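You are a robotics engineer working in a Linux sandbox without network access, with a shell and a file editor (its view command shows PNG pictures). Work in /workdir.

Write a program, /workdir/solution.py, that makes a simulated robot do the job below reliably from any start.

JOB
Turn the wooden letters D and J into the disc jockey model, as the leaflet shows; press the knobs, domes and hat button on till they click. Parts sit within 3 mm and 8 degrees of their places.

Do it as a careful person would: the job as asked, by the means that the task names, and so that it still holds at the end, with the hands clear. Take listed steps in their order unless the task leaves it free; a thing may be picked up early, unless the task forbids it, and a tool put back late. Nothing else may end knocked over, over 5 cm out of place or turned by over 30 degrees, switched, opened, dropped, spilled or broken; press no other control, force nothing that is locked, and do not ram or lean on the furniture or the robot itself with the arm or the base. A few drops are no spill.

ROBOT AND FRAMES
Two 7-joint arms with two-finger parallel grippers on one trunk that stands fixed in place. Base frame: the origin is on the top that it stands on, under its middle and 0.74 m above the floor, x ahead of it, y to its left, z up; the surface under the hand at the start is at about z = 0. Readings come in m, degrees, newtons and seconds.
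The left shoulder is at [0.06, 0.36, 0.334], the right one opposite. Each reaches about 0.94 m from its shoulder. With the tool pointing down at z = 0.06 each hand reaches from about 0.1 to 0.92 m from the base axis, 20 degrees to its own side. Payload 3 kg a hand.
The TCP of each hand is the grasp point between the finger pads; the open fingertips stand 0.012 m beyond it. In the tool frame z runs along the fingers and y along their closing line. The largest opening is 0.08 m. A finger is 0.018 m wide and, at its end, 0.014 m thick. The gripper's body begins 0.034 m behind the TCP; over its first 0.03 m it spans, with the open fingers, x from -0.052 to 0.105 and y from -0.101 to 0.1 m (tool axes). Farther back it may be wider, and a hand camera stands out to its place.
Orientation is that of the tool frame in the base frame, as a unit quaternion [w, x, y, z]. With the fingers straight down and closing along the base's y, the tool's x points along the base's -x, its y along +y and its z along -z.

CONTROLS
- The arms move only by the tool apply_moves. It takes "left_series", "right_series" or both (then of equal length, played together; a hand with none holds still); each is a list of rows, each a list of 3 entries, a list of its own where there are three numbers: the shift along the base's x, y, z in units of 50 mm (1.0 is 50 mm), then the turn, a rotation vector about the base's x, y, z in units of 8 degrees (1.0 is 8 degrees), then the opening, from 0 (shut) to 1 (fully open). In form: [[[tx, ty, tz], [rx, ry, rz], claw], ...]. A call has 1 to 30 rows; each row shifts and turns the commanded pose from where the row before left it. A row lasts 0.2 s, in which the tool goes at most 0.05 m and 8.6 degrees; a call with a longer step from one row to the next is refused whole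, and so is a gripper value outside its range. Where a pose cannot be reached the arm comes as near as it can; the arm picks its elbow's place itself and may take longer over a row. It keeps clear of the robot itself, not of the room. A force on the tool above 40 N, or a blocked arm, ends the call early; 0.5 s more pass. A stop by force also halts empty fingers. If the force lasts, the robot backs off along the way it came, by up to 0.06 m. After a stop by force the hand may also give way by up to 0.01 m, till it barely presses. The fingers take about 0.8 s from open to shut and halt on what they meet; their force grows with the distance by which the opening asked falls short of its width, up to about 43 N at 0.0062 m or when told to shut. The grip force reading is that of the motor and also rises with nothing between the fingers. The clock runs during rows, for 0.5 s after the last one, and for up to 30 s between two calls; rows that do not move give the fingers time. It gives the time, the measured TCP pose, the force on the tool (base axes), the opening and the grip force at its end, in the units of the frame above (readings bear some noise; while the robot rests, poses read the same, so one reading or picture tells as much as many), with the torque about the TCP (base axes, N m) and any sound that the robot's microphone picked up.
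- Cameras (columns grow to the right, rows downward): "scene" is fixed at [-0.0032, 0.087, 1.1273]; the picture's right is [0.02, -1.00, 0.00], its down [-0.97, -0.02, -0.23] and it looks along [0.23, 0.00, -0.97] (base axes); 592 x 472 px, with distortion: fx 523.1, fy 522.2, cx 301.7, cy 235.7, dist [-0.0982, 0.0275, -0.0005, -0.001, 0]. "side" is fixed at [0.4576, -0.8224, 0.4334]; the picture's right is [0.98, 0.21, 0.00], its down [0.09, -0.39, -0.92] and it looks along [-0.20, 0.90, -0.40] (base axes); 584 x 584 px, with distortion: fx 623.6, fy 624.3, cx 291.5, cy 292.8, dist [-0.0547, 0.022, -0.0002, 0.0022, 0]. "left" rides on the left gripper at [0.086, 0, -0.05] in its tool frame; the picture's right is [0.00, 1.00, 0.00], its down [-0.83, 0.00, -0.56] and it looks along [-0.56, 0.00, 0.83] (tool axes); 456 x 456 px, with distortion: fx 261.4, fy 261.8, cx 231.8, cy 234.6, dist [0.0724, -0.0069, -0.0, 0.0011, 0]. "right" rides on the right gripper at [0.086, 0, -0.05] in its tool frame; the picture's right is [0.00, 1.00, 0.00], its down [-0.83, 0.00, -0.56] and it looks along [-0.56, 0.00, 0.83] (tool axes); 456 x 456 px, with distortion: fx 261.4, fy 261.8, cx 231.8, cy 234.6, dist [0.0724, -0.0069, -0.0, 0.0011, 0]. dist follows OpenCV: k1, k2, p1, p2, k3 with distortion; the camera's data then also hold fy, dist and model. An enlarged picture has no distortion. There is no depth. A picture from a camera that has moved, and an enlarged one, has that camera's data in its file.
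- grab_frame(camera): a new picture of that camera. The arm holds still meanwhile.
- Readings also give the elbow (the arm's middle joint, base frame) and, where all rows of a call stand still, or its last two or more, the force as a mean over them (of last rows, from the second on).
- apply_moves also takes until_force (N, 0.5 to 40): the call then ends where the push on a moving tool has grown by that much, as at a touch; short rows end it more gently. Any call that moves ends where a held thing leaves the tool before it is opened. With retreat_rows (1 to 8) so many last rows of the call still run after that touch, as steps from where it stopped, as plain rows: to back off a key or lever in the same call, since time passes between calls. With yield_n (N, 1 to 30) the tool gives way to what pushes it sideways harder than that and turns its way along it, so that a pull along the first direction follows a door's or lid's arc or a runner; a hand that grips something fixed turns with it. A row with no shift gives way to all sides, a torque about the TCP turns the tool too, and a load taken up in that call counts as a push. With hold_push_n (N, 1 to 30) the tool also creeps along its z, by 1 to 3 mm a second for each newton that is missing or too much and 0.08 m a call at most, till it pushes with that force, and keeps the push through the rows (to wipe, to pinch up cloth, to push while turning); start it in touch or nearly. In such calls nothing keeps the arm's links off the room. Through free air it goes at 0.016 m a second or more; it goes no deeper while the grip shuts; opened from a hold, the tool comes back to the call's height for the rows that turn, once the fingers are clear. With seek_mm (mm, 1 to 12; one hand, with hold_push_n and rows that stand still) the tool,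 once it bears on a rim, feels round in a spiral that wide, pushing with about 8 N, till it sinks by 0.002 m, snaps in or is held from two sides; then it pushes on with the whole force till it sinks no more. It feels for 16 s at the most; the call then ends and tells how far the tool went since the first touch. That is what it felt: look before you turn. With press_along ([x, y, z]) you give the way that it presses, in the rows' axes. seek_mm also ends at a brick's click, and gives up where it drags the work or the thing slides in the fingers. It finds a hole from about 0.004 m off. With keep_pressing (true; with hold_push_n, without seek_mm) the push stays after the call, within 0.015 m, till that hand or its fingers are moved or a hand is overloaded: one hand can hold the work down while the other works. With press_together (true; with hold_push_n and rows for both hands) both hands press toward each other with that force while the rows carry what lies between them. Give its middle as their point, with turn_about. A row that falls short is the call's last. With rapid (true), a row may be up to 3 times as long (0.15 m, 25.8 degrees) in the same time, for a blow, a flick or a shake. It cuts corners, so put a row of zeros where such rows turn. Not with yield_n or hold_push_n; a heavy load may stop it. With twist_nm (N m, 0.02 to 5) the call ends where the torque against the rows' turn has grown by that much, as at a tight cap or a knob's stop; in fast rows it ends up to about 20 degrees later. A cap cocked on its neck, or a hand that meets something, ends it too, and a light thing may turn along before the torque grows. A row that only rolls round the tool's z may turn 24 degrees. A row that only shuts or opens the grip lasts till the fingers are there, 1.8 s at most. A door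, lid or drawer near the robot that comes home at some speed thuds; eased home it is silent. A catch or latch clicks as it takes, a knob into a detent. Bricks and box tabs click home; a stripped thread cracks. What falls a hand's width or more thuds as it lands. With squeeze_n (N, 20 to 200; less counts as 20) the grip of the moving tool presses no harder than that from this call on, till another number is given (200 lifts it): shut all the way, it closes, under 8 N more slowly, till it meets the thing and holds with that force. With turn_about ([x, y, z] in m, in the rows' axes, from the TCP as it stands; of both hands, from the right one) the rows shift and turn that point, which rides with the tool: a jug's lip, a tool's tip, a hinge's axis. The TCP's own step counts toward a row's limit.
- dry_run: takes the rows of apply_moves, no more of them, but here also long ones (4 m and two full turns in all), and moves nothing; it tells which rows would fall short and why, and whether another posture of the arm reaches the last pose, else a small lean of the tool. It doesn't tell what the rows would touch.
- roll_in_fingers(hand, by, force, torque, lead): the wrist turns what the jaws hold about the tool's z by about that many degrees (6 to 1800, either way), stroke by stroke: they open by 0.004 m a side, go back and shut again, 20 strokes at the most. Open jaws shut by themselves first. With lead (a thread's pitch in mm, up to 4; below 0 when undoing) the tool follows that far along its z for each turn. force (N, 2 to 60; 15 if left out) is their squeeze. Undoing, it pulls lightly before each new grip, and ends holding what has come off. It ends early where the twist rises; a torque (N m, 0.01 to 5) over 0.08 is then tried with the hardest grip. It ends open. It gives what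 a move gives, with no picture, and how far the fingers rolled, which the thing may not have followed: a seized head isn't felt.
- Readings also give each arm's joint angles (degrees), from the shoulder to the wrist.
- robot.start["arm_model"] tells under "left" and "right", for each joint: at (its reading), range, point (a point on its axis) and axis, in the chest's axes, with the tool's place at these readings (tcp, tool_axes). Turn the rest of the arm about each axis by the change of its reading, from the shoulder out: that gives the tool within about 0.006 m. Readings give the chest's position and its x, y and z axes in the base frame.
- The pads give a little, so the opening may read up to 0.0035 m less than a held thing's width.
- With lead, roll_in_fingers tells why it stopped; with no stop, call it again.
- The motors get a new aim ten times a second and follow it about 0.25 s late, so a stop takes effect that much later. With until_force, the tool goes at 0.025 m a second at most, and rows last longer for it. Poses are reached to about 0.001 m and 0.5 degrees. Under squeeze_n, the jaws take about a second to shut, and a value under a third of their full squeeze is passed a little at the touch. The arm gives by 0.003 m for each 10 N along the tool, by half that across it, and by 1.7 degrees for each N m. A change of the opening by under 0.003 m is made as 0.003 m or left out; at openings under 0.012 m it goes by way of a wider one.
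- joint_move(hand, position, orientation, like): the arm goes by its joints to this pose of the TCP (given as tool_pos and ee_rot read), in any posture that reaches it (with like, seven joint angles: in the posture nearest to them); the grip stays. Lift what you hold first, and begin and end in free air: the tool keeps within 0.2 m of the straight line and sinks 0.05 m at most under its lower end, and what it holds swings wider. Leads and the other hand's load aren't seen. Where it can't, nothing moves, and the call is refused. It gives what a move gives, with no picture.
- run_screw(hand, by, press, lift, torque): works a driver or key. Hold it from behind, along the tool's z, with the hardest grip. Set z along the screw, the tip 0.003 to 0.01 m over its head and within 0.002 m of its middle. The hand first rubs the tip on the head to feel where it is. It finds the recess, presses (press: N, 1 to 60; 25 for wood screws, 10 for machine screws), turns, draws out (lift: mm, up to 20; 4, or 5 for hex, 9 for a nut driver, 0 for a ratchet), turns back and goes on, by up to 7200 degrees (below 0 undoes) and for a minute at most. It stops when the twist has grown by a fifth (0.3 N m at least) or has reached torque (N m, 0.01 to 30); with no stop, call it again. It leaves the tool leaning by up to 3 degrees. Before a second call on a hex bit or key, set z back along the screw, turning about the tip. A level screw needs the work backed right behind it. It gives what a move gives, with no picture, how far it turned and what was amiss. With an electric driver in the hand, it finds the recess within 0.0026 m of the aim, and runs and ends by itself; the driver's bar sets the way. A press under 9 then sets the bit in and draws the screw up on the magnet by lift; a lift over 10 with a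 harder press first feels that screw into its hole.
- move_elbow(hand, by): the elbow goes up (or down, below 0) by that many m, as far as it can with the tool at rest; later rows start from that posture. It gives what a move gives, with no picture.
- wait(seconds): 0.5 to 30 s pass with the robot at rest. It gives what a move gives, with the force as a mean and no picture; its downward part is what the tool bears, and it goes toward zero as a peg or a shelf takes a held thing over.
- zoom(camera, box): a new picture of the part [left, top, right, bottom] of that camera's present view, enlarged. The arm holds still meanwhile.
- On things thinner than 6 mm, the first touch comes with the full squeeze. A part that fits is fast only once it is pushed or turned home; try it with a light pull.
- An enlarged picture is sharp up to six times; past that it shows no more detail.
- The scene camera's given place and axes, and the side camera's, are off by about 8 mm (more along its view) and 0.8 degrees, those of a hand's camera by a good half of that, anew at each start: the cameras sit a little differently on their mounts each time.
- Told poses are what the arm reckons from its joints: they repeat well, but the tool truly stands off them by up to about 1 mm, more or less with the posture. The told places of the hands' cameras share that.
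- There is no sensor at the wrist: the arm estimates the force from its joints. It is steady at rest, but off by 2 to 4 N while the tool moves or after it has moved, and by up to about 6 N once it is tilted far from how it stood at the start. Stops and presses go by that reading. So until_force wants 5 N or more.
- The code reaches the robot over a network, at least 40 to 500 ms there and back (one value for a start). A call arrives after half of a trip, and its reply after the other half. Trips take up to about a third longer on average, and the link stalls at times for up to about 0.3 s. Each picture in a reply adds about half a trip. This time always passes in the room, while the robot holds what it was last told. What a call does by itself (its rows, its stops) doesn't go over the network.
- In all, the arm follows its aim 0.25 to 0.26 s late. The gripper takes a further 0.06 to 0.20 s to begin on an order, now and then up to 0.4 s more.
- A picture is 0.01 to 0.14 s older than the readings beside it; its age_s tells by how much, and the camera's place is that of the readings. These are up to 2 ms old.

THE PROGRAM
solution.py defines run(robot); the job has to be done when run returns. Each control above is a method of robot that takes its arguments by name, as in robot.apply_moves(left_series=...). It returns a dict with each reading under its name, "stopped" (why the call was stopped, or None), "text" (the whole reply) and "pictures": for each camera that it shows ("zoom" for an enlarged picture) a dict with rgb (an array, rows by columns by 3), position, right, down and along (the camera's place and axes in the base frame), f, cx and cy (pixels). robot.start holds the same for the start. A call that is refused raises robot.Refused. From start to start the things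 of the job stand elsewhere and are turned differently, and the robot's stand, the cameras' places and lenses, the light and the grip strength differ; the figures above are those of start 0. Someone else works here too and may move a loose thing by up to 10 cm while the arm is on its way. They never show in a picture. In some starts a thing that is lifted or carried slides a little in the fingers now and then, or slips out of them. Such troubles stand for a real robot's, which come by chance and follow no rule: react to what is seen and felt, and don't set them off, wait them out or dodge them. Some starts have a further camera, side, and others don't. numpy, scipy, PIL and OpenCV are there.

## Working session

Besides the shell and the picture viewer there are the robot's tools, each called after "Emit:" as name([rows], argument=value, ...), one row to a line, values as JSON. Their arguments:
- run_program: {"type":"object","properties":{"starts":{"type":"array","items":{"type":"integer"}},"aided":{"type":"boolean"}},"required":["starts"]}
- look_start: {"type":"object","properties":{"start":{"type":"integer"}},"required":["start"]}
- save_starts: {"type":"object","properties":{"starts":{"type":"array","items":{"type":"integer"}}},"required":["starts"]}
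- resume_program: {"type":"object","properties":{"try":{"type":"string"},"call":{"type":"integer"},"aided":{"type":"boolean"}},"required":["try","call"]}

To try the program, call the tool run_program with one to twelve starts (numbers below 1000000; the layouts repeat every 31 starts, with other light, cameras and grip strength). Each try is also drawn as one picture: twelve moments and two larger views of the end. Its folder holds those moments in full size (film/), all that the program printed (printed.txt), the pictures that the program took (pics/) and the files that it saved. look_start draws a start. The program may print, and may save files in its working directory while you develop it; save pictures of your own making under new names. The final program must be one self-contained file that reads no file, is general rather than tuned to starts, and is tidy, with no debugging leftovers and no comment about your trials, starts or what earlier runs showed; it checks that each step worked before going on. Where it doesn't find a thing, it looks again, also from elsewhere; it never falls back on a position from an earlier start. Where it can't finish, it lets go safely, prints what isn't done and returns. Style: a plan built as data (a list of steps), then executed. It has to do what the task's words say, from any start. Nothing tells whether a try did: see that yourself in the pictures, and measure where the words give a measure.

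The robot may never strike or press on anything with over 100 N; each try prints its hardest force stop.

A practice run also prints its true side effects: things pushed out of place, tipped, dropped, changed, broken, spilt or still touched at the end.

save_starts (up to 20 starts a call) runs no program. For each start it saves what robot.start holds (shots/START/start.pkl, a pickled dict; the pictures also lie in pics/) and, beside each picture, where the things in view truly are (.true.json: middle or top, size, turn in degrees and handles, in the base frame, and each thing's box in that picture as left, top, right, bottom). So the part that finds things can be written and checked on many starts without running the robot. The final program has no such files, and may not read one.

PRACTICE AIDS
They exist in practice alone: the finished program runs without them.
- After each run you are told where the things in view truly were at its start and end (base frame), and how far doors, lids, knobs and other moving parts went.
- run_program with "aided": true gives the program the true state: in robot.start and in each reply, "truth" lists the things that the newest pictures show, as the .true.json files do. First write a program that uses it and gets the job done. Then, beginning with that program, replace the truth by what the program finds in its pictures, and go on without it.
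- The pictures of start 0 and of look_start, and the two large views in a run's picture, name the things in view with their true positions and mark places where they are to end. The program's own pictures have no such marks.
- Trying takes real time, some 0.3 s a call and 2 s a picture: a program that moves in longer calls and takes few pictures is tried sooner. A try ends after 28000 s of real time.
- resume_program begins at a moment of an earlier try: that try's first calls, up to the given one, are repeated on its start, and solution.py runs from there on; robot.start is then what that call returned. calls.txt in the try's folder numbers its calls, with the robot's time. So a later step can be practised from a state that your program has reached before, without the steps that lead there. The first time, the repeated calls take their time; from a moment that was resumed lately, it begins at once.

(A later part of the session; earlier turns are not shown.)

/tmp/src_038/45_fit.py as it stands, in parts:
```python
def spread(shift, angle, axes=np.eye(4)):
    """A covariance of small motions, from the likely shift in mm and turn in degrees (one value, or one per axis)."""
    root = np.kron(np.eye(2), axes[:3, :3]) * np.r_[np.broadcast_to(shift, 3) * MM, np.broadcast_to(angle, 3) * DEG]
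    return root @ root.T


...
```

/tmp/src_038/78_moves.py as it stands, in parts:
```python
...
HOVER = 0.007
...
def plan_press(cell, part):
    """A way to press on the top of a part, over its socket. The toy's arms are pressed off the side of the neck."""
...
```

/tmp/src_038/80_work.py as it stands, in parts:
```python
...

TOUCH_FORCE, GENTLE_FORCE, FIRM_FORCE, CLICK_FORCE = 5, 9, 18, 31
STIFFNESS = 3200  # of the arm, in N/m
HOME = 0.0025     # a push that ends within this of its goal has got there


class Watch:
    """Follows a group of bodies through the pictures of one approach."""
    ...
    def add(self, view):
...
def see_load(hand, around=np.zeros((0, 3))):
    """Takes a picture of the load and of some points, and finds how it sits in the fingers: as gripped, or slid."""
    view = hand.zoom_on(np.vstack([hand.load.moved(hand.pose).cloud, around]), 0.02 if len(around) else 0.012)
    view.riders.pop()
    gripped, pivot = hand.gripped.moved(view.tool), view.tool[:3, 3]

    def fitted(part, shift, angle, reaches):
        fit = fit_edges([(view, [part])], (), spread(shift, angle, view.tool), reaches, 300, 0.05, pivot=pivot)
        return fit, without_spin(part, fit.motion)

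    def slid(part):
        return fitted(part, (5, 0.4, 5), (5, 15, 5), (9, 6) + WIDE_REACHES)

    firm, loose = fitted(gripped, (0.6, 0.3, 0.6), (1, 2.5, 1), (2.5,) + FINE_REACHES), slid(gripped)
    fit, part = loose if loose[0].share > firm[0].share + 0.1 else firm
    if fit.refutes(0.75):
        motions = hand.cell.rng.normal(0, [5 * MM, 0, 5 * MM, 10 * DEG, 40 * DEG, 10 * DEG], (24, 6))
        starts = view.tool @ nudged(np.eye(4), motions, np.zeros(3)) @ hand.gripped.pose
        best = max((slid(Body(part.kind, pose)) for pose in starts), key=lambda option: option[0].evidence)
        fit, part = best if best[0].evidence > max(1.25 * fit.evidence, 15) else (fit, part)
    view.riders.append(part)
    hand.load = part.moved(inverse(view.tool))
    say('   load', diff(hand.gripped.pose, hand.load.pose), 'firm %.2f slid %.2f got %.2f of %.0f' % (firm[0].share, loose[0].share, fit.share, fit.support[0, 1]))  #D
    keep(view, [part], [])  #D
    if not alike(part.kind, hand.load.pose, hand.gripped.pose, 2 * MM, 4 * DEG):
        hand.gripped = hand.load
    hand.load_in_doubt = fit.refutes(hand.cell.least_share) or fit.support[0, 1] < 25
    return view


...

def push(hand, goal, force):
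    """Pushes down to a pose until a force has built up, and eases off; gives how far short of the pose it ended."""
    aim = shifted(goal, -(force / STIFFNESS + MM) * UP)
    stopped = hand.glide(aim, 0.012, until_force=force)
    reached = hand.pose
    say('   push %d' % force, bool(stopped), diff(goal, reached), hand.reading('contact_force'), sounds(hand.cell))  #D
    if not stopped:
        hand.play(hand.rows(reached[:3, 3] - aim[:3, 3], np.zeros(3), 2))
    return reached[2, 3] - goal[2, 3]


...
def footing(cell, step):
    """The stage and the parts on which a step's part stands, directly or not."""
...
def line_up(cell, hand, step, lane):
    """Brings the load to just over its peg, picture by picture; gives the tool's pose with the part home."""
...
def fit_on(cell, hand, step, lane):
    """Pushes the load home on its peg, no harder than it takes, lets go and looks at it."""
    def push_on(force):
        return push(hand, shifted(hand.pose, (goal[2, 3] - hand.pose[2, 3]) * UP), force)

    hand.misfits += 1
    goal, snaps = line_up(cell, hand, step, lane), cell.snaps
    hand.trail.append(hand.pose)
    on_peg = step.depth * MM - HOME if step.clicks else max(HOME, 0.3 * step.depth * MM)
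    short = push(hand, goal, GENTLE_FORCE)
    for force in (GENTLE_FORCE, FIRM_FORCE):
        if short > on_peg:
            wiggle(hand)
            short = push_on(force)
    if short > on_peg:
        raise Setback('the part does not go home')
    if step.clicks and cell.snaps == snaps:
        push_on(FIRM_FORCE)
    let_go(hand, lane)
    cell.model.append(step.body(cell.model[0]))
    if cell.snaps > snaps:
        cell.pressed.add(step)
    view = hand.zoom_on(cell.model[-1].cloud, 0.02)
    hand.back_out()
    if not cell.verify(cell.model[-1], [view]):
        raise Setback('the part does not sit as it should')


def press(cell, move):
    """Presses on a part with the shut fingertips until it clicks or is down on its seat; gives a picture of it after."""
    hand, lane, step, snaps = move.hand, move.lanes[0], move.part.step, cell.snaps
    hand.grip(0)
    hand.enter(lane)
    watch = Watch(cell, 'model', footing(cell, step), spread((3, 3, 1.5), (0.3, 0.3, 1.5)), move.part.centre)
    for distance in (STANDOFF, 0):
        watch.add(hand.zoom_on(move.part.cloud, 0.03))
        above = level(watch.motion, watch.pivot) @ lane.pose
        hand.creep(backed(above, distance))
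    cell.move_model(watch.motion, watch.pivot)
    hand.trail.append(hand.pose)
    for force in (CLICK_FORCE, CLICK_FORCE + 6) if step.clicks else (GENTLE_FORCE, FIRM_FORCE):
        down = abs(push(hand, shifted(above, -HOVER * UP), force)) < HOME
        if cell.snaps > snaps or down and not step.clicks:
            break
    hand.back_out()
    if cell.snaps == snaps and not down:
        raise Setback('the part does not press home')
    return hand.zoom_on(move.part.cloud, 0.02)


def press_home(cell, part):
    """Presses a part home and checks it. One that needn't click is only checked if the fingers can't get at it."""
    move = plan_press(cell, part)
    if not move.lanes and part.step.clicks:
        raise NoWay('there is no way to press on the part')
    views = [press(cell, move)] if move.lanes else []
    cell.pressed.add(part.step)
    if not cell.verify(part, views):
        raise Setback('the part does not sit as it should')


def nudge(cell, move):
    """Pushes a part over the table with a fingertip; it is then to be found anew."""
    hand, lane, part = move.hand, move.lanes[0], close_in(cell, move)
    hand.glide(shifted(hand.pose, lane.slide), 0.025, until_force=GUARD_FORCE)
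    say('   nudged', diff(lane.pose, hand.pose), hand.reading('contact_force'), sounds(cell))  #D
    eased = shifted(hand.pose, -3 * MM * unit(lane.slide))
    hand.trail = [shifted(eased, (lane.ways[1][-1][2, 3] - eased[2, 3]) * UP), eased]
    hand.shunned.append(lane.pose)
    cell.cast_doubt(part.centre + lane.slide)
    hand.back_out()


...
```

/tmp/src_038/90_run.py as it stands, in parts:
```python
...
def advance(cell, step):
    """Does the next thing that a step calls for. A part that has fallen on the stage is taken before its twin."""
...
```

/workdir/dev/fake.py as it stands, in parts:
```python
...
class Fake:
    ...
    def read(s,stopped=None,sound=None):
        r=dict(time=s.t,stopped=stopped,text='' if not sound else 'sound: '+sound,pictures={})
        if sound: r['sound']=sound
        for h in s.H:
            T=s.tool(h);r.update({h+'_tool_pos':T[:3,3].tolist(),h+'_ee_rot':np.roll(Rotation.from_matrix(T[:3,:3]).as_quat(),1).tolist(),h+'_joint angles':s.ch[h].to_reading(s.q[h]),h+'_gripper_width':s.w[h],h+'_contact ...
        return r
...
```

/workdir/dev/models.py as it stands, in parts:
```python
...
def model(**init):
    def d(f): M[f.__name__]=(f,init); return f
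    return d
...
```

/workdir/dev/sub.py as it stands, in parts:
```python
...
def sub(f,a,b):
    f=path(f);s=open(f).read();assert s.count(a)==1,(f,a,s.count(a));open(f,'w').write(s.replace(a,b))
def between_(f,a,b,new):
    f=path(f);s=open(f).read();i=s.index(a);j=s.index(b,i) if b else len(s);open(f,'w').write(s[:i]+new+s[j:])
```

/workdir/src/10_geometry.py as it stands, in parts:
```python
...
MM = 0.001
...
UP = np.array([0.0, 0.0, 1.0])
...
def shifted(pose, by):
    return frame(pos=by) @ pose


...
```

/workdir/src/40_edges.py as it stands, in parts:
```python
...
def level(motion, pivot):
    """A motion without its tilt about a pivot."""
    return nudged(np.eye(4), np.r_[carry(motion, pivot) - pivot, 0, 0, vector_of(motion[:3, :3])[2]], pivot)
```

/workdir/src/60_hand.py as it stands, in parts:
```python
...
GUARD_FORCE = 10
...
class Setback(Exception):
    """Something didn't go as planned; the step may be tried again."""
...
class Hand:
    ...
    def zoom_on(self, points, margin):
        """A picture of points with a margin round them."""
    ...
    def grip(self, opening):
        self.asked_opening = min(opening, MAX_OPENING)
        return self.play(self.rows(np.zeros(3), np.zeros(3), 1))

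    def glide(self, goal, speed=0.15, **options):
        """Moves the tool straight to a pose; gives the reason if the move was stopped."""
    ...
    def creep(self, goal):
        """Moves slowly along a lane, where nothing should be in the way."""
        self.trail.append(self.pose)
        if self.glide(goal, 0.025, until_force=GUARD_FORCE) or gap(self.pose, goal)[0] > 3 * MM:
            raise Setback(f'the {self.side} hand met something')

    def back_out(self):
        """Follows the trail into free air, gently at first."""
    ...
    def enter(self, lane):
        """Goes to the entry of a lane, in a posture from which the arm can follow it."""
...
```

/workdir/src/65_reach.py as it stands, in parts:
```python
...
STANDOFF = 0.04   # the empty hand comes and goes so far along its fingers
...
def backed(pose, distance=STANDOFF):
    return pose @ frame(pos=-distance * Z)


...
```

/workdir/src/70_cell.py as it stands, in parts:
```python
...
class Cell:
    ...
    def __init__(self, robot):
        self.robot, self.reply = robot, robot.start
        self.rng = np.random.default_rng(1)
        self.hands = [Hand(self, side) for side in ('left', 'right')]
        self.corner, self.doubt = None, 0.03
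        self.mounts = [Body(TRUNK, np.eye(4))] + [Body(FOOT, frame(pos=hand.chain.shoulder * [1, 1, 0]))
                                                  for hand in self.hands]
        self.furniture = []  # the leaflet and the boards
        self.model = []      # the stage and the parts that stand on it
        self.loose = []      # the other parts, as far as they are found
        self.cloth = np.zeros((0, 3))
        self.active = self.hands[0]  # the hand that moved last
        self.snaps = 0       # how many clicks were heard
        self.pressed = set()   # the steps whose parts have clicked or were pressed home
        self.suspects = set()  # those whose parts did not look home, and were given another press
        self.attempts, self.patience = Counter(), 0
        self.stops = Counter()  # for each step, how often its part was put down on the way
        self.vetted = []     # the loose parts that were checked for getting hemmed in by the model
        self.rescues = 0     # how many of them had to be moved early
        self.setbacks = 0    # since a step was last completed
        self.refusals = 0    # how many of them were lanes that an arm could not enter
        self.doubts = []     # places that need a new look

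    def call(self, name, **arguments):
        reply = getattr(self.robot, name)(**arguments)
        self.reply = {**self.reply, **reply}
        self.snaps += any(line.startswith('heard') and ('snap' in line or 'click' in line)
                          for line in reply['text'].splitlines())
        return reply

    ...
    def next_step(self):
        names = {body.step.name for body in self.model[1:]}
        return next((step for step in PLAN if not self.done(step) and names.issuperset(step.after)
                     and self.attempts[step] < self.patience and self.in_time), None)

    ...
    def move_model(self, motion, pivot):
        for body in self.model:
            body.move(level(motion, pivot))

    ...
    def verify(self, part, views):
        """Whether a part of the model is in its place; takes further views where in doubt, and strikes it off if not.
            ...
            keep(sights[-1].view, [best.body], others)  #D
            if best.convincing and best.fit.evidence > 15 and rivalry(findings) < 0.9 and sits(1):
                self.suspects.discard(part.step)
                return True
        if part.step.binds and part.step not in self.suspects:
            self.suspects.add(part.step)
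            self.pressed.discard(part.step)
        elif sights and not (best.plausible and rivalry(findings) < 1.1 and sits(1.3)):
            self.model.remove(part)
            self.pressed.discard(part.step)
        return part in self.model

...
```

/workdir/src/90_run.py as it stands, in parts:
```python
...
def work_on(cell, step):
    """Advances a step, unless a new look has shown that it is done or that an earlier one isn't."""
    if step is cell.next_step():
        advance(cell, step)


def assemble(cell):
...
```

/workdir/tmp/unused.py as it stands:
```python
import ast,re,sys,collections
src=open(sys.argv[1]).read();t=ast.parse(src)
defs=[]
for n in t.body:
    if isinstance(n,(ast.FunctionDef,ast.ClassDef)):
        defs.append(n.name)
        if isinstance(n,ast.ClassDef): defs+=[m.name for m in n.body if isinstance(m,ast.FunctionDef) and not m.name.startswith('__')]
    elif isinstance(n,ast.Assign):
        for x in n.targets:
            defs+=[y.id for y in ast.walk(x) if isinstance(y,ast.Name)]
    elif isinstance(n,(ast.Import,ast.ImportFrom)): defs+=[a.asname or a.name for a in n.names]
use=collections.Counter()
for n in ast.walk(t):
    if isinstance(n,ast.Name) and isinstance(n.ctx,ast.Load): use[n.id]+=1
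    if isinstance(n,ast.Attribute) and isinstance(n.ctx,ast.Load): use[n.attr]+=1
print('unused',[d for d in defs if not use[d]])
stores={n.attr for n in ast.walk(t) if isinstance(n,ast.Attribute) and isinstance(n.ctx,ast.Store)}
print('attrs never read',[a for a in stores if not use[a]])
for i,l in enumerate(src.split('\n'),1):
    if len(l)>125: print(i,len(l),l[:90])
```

View /workdir/tmp/a.png

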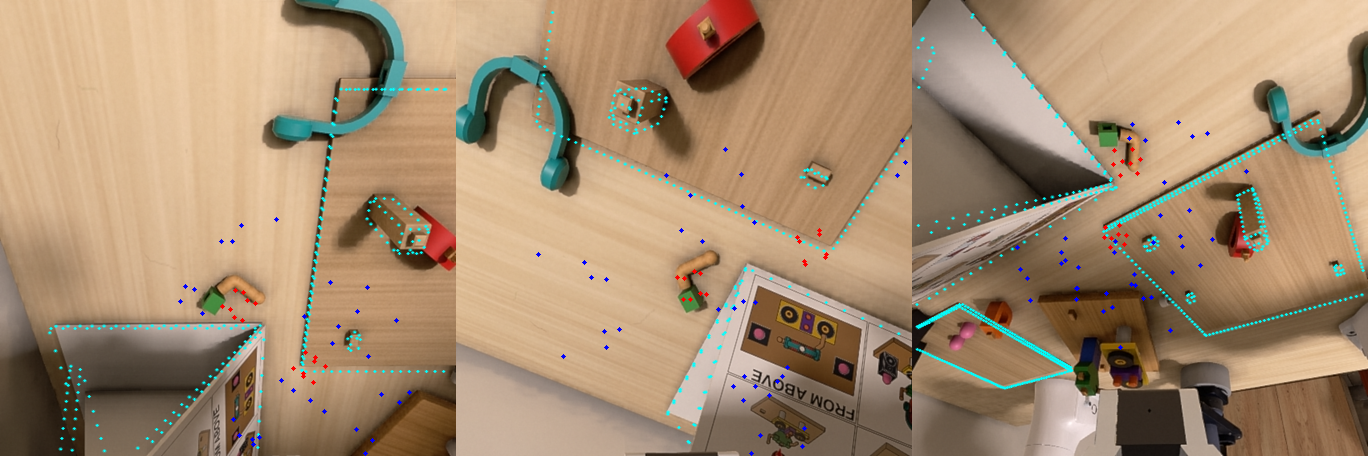

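```bash
cd /workdir; cat > /tmp/ed.py <<'E'
from sub import *
sub('70_cell',"""        self.snaps = 0       # how many clicks were heard
        self.pressed = set()   # the steps whose parts have clicked or were pressed home
        self.suspects = set()  # those whose parts did not look home, and were given another press
""","""        self.step = None     # the step that is being worked on
        self.pressed = set()   # the steps whose parts were heard to click, or were pressed home if they don't click
        self.suspects = set()  # those whose parts did not look home, and were given another press
""")
sub('70_cell',"""        self.snaps += any(line.startswith('heard') and ('snap' in line or 'click' in line)
                          for line in reply['text'].splitlines())
""","""        if any(line.startswith('heard') and ('snap' in line or 'click' in line) for line in reply['text'].splitlines()):
            self.pressed.add(self.step)
""")
sub('70_cell',"""            self.model.remove(part)
            self.pressed.discard(part.step)
""","""            self.model.remove(part)
""")
sub('80_work',"""TOUCH_FORCE, GENTLE_FORCE, FIRM_FORCE, CLICK_FORCE = 5, 9, 18, 31
STIFFNESS = 3200  # of the arm, in N/m
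""","""TOUCH_FORCE, GENTLE_FORCE, FIRM_FORCE, CLICK_FORCE = 5, 9, 18, 31
STIFFNESS = 3200  # of the arm, in N/m; stretched out, it is only half as stiff
SEATING_PUSHES = [(GENTLE_FORCE, STIFFNESS), (FIRM_FORCE, STIFFNESS)]
CLICKING_PUSHES = [(CLICK_FORCE, STIFFNESS), (CLICK_FORCE, 0.65 * STIFFNESS), (CLICK_FORCE + 3, 0.47 * STIFFNESS)]
""")
sub('80_work',"""def push(hand, goal, force):""","""def push(hand, goal, force, stiffness=STIFFNESS):""")
sub('80_work',"""    aim = shifted(goal, -(force / STIFFNESS + MM) * UP)
""","""    aim = shifted(goal, -(force / stiffness + MM) * UP)
""")
sub('80_work',"""    goal, snaps = line_up(cell, hand, step, lane), cell.snaps
""","""    cell.pressed.discard(step)
    goal = line_up(cell, hand, step, lane)
""")
sub('80_work',"""    if step.clicks and cell.snaps == snaps:
""","""    if step.clicks and step not in cell.pressed:
""")
sub('80_work',"""    if cell.snaps > snaps:
        cell.pressed.add(step)
    view = hand""","""    view = hand""")
between_('80_work',"def press(cell, move):","def nudge(cell, move):",'''def press(cell, move):
    """Presses on a part with the shut fingertips until it clicks or, if it doesn't click, until it is down on its seat."""
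    hand, lane, step = move.hand, move.lanes[0], move.part.step
    hand.grip(0)
    hand.enter(lane)
    watch = Watch(cell, 'model', footing(cell, step), spread((3, 3, 1.5), (0.3, 0.3, 1.5)), move.part.centre)
    for distance in (STANDOFF, 0):
        watch.add(hand.zoom_on(move.part.cloud, 0.03))
        above = level(watch.motion, watch.pivot) @ lane.pose
        hand.creep(backed(above, distance))
    cell.move_model(watch.motion, watch.pivot)
    hand.trail.append(hand.pose)
    for force, stiffness in CLICKING_PUSHES if step.clicks else SEATING_PUSHES:
        short = push(hand, shifted(above, -HOVER * UP), force, stiffness)
        if abs(short) < HOME and not step.clicks:
            cell.pressed.add(step)
        if step in cell.pressed or short < -2 * HOME:
            break
    hand.back_out()


def press_home(cell, part):
    """Presses a part home and checks it. One that needn't click is only checked if the fingers can't get at it."""
    step, move, views = part.step, plan_press(cell, part), []
    if move.lanes:
        press(cell, move)
        views.append(move.hand.zoom_on(part.cloud, 0.02))
    elif not step.clicks:
        cell.pressed.add(step)
    if step not in cell.pressed:
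        cell.attempts[step] += 1
        raise Setback('the part was not pressed home')
    if not cell.verify(part, views):
        raise Setback('the part does not sit as it should')


''')
sub('80_work',"""    hand.glide(shifted(hand.pose, lane.slide), 0.025, until_force=GUARD_FORCE)""","""    hand.glide(shifted(hand.pose, lane.slide), 0.013, until_force=GUARD_FORCE)""")
sub('90_run',"""    if step is cell.next_step():
        advance(cell, step)
""","""    if step is cell.next_step():
        cell.step = step
        advance(cell, step)
""")
E
cat dev/sub.py; PYTHONPATH=dev python /tmp/ed.py; grep -n "snaps" src/*.py dev/hooks.py; grep -n -A3 "^def press_home\|^def nudge" src/80_work.py | head -20; cat dev/res.sh
```

```text
def path(f): return f if '/' in f else '/workdir/src/%s.py'%f
def sub(f,a,b):
    f=path(f);s=open(f).read();assert s.count(a)==1,(f,a,s.count(a));open(f,'w').write(s.replace(a,b))
def between_(f,a,b,new):
    f=path(f);s=open(f).read();i=s.index(a);j=s.index(b,i) if b else len(s);open(f,'w').write(s[:i]+new+s[j:])
218:def press_home(cell, part):
219-    """Presses a part home and checks it. One that needn't click is only checked if the fingers can't get at it."""
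220-    step, move, views = part.step, plan_press(cell, part), []
221-    if move.lanes:
--
233:def nudge(cell, move):
234-    """Pushes a part over the table with a fingertip; it is then to be found anew."""
235-    hand, lane, part = move.hand, move.lanes[0], close_in(cell, move)
236-    hand.glide(shifted(hand.pose, lane.slide), 0.013, until_force=GUARD_FORCE)
#!/bin/bash
# res.sh run_dir checkpoint [files]: prepares a resume and prints the call number
cd /workdir; a=$1; b=$2; shift; shift; dev/build.sh dev "$@"; echo "RESUME=('$a','$b')" >> solution.py; python -c "import pickle;print('call',pickle.load(open('runs/$a/cp_$b.pkl','rb'))['calls'])"
```

```bash
cd /workdir; sed -n 168,232p src/80_work.py; sed -n 28,89p src/55_room.py; dev/build.sh; python tmp/unused.py solution.py; python - <<'E'
import ast,builtins
t=ast.parse(open('/workdir/solution.py').read())
import symtable
src=open('/workdir/solution.py').read();top=symtable.symtable(src,'s','exec');g={s.get_name() for s in top.get_symbols() if s.is_assigned() or s.is_imported() or s.is_namespace()}|set(dir(builtins))
def walk(tb):
    for s in tb.get_symbols():
        if s.is_global() and s.is_referenced() and s.get_name() not in g: print('UNDEFINED',tb.get_name(),s.get_name())
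    for c in tb.get_children(): walk(c)
walk(top)
E
dev/build.sh dev; rm -rf /tmp/src_039; cp -r src /tmp/src_039
```

```text
def fit_on(cell, hand, step, lane):
    """Pushes the load home on its peg, no harder than it takes, lets go and looks at it."""
    def push_on(force):
        return push(hand, shifted(hand.pose, (goal[2, 3] - hand.pose[2, 3]) * UP), force)

    hand.misfits += 1
    cell.pressed.discard(step)
    goal = line_up(cell, hand, step, lane)
    hand.trail.append(hand.pose)
    on_peg = step.depth * MM - HOME if step.clicks else max(HOME, 0.3 * step.depth * MM)
    short = push(hand, goal, GENTLE_FORCE)
    for force in (GENTLE_FORCE, FIRM_FORCE):
        if short > on_peg:
            wiggle(hand)
            short = push_on(force)
    if short > on_peg:
        raise Setback('the part does not go home')
    if step.clicks and step not in cell.pressed:
        push_on(FIRM_FORCE)
    let_go(hand, lane)
    cell.model.append(step.body(cell.model[0]))
    view = hand.zoom_on(cell.model[-1].cloud, 0.02)
    hand.back_out()
    if not cell.verify(cell.model[-1], [view]):
        raise Setback('the part does not sit as it should')


def press(cell, move):
    """Presses on a part with the shut fingertips until it clicks or, if it doesn't click, until it is down on its seat."""
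    hand, lane, step = move.hand, move.lanes[0], move.part.step
    hand.grip(0)
    hand.enter(lane)
    watch = Watch(cell, 'model', footing(cell, step), spread((3, 3, 1.5), (0.3, 0.3, 1.5)), move.part.centre)
    for distance in (STANDOFF, 0):
        watch.add(hand.zoom_on(move.part.cloud, 0.03))
        above = level(watch.motion, watch.pivot) @ lane.pose
        hand.creep(backed(above, distance))
    cell.move_model(watch.motion, watch.pivot)
    hand.trail.append(hand.pose)
    for force, stiffness in CLICKING_PUSHES if step.clicks else SEATING_PUSHES:
        short = push(hand, shifted(above, -HOVER * UP), force, stiffness)
        if abs(short) < HOME and not step.clicks:
            cell.pressed.add(step)
        if step in cell.pressed or short < -2 * HOME:
            break
    hand.back_out()


def press_home(cell, part):
    """Presses a part home and checks it. One that needn't click is only checked if the fingers can't get at it."""
    step, move, views = part.step, plan_press(cell, part), []
    if move.lanes:
        press(cell, move)
        views.append(move.hand.zoom_on(part.cloud, 0.02))
    elif not step.clicks:
        cell.pressed.add(step)
    if step not in cell.pressed:
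        cell.attempts[step] += 1
        raise Setback('the part was not pressed home')
    if not cell.verify(part, views):
        raise Setback('the part does not sit as it should')


def warmth(rgb):
    return np.log((rgb[..., 0] + 8) / (rgb[..., 2] + 8))


def find_corner(views, guess=(0.72, 0.75), reach=(0.22, 0.35)):
    """The table's far left corner, from where its warm wood gives way to the pale walls and the leaflet."""
    pairs = []
    for step in (0.012, 0.025):
        pairs += [((-step, y, 0), (step, y, 0)) for y in np.arange(-1.38, 0, 0.03) if abs(y + 0.7) > 0.3]
        pairs += [((x, -step, 0), (x, step, 0)) for x in np.arange(-0.7, 0, 0.03)]
        slope = np.array([0.16, 0, 0.26])
        pairs += [LEAFLET_FROM_CORNER + y * Y + [-step * X, step / 2 * unit(slope)] for y in np.arange(-0.2, 0.21, 0.02)]
        pairs += [LEAFLET_FROM_CORNER + share * slope + np.outer([0.21 + step, 0.21 - step / 2], side * Y)
                  for share in np.arange(0.03, 0.5, 0.05) for side in (1, -1)]
    pairs = np.array(pairs)
    corners = np.array(list(itertools.product(*(np.arange(a - b, a + b, 0.006) for a, b in zip(guess, reach)), [0])))
    score = np.zeros(len(corners))
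    for view in views:
        for chunk in np.array_split(np.arange(len(corners)), len(corners) // 300 + 1):
            pixels, depth = view.project(corners[chunk, None, None] + pairs)
            warm = warmth(view.sample(pixels, 1.5))
            seen = (view.holds(pixels) & (depth > 0.1)).all(-1)
            score[chunk] += (seen * np.clip(warm[..., 0] - warm[..., 1] - 0.03, -0.15, 0.15)).sum(-1)
    return corners[score.argmax()]


def warmth_slopes(views, origin, size):
    """How the wood's warmth changes along x and y on a level map, averaged over the views."""
    to_world = np.array([[0, MAP_STEP, origin[0]], [MAP_STEP, 0, origin[1]], [0, 0, origin[2]], [0, 0, 1]])
    total, count = np.zeros((2, size, size), np.float32), np.full((size, size), 0.3, np.float32)
    for view in views:
        warm, wood = (cv2.warpPerspective(np.float32(layer), view.matrix @ to_world, (size, size),
                                          flags=cv2.INTER_LINEAR | cv2.WARP_INVERSE_MAP)
                      for layer in (cv2.GaussianBlur(warmth(view.rgb), (0, 0), 1.5), view.labels == WOOD))
        seen = cv2.erode(wood, np.ones((4, 4))) > 0.5
        total += np.clip(np.gradient(warm), -0.04, 0.04) * seen
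        count += seen
    return cv2.GaussianBlur(np.dstack(total / count), (0, 0), 0.8)


def find_slab(views, kind, middle, reach, yaws, others, apart):
    """The best place near a middle, and so far apart from other bodies, for a wooden slab darker than the table."""
    half = kind.shape.corners[:8].max(0)
    size = int(2 * (reach + 0.16) / MAP_STEP)
    origin = np.r_[middle[:2] - size * MAP_STEP / 2, half[2]]
    slopes = warmth_slopes(views, origin, size)
    points = origin + MAP_STEP * np.dstack([*np.indices((size, size)), np.zeros((size, size))])
    sides = np.round(half[:2] / MAP_STEP).astype(int)
    free = (norm(points[..., :2] - middle[:2]) < reach) & (np.abs(points[..., 0] - middle[0]) < 0.25)
    for body in others:
        free &= norm((points - body.centre)[..., :2]) > apart
    layers, best = np.float32(np.dstack([slopes, free])), (-1, None)
    for yaw in yaws:
        warp = cv2.getRotationMatrix2D((size / 2, size / 2), -yaw, 1)
        turned, rot, score = cv2.warpAffine(layers, warp, free.shape), turn(2, yaw * DEG), 0
        for axis in (0, 1):
            rise = ndimage.uniform_filter1d(turned[..., :2] @ np.float32(rot[:2, axis]), 2 * sides[1 - axis], 1 - axis)
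            score += sum(np.sqrt(np.maximum(side * np.roll(rise, side * sides[axis], axis), 0)) for side in (1, -1))
        spot = np.unravel_index(np.argmax(score * (turned[..., 2] == 1)), score.shape)
        if score[spot] > best[0]:
            place = middle * [1, 1, 0] + rot[:, :2] @ (np.array(spot) - size / 2) * MAP_STEP
            best = (score[spot], frame(rot, place))
3210 solution.py
unused []
attrs never read []
3304 solution.py
```

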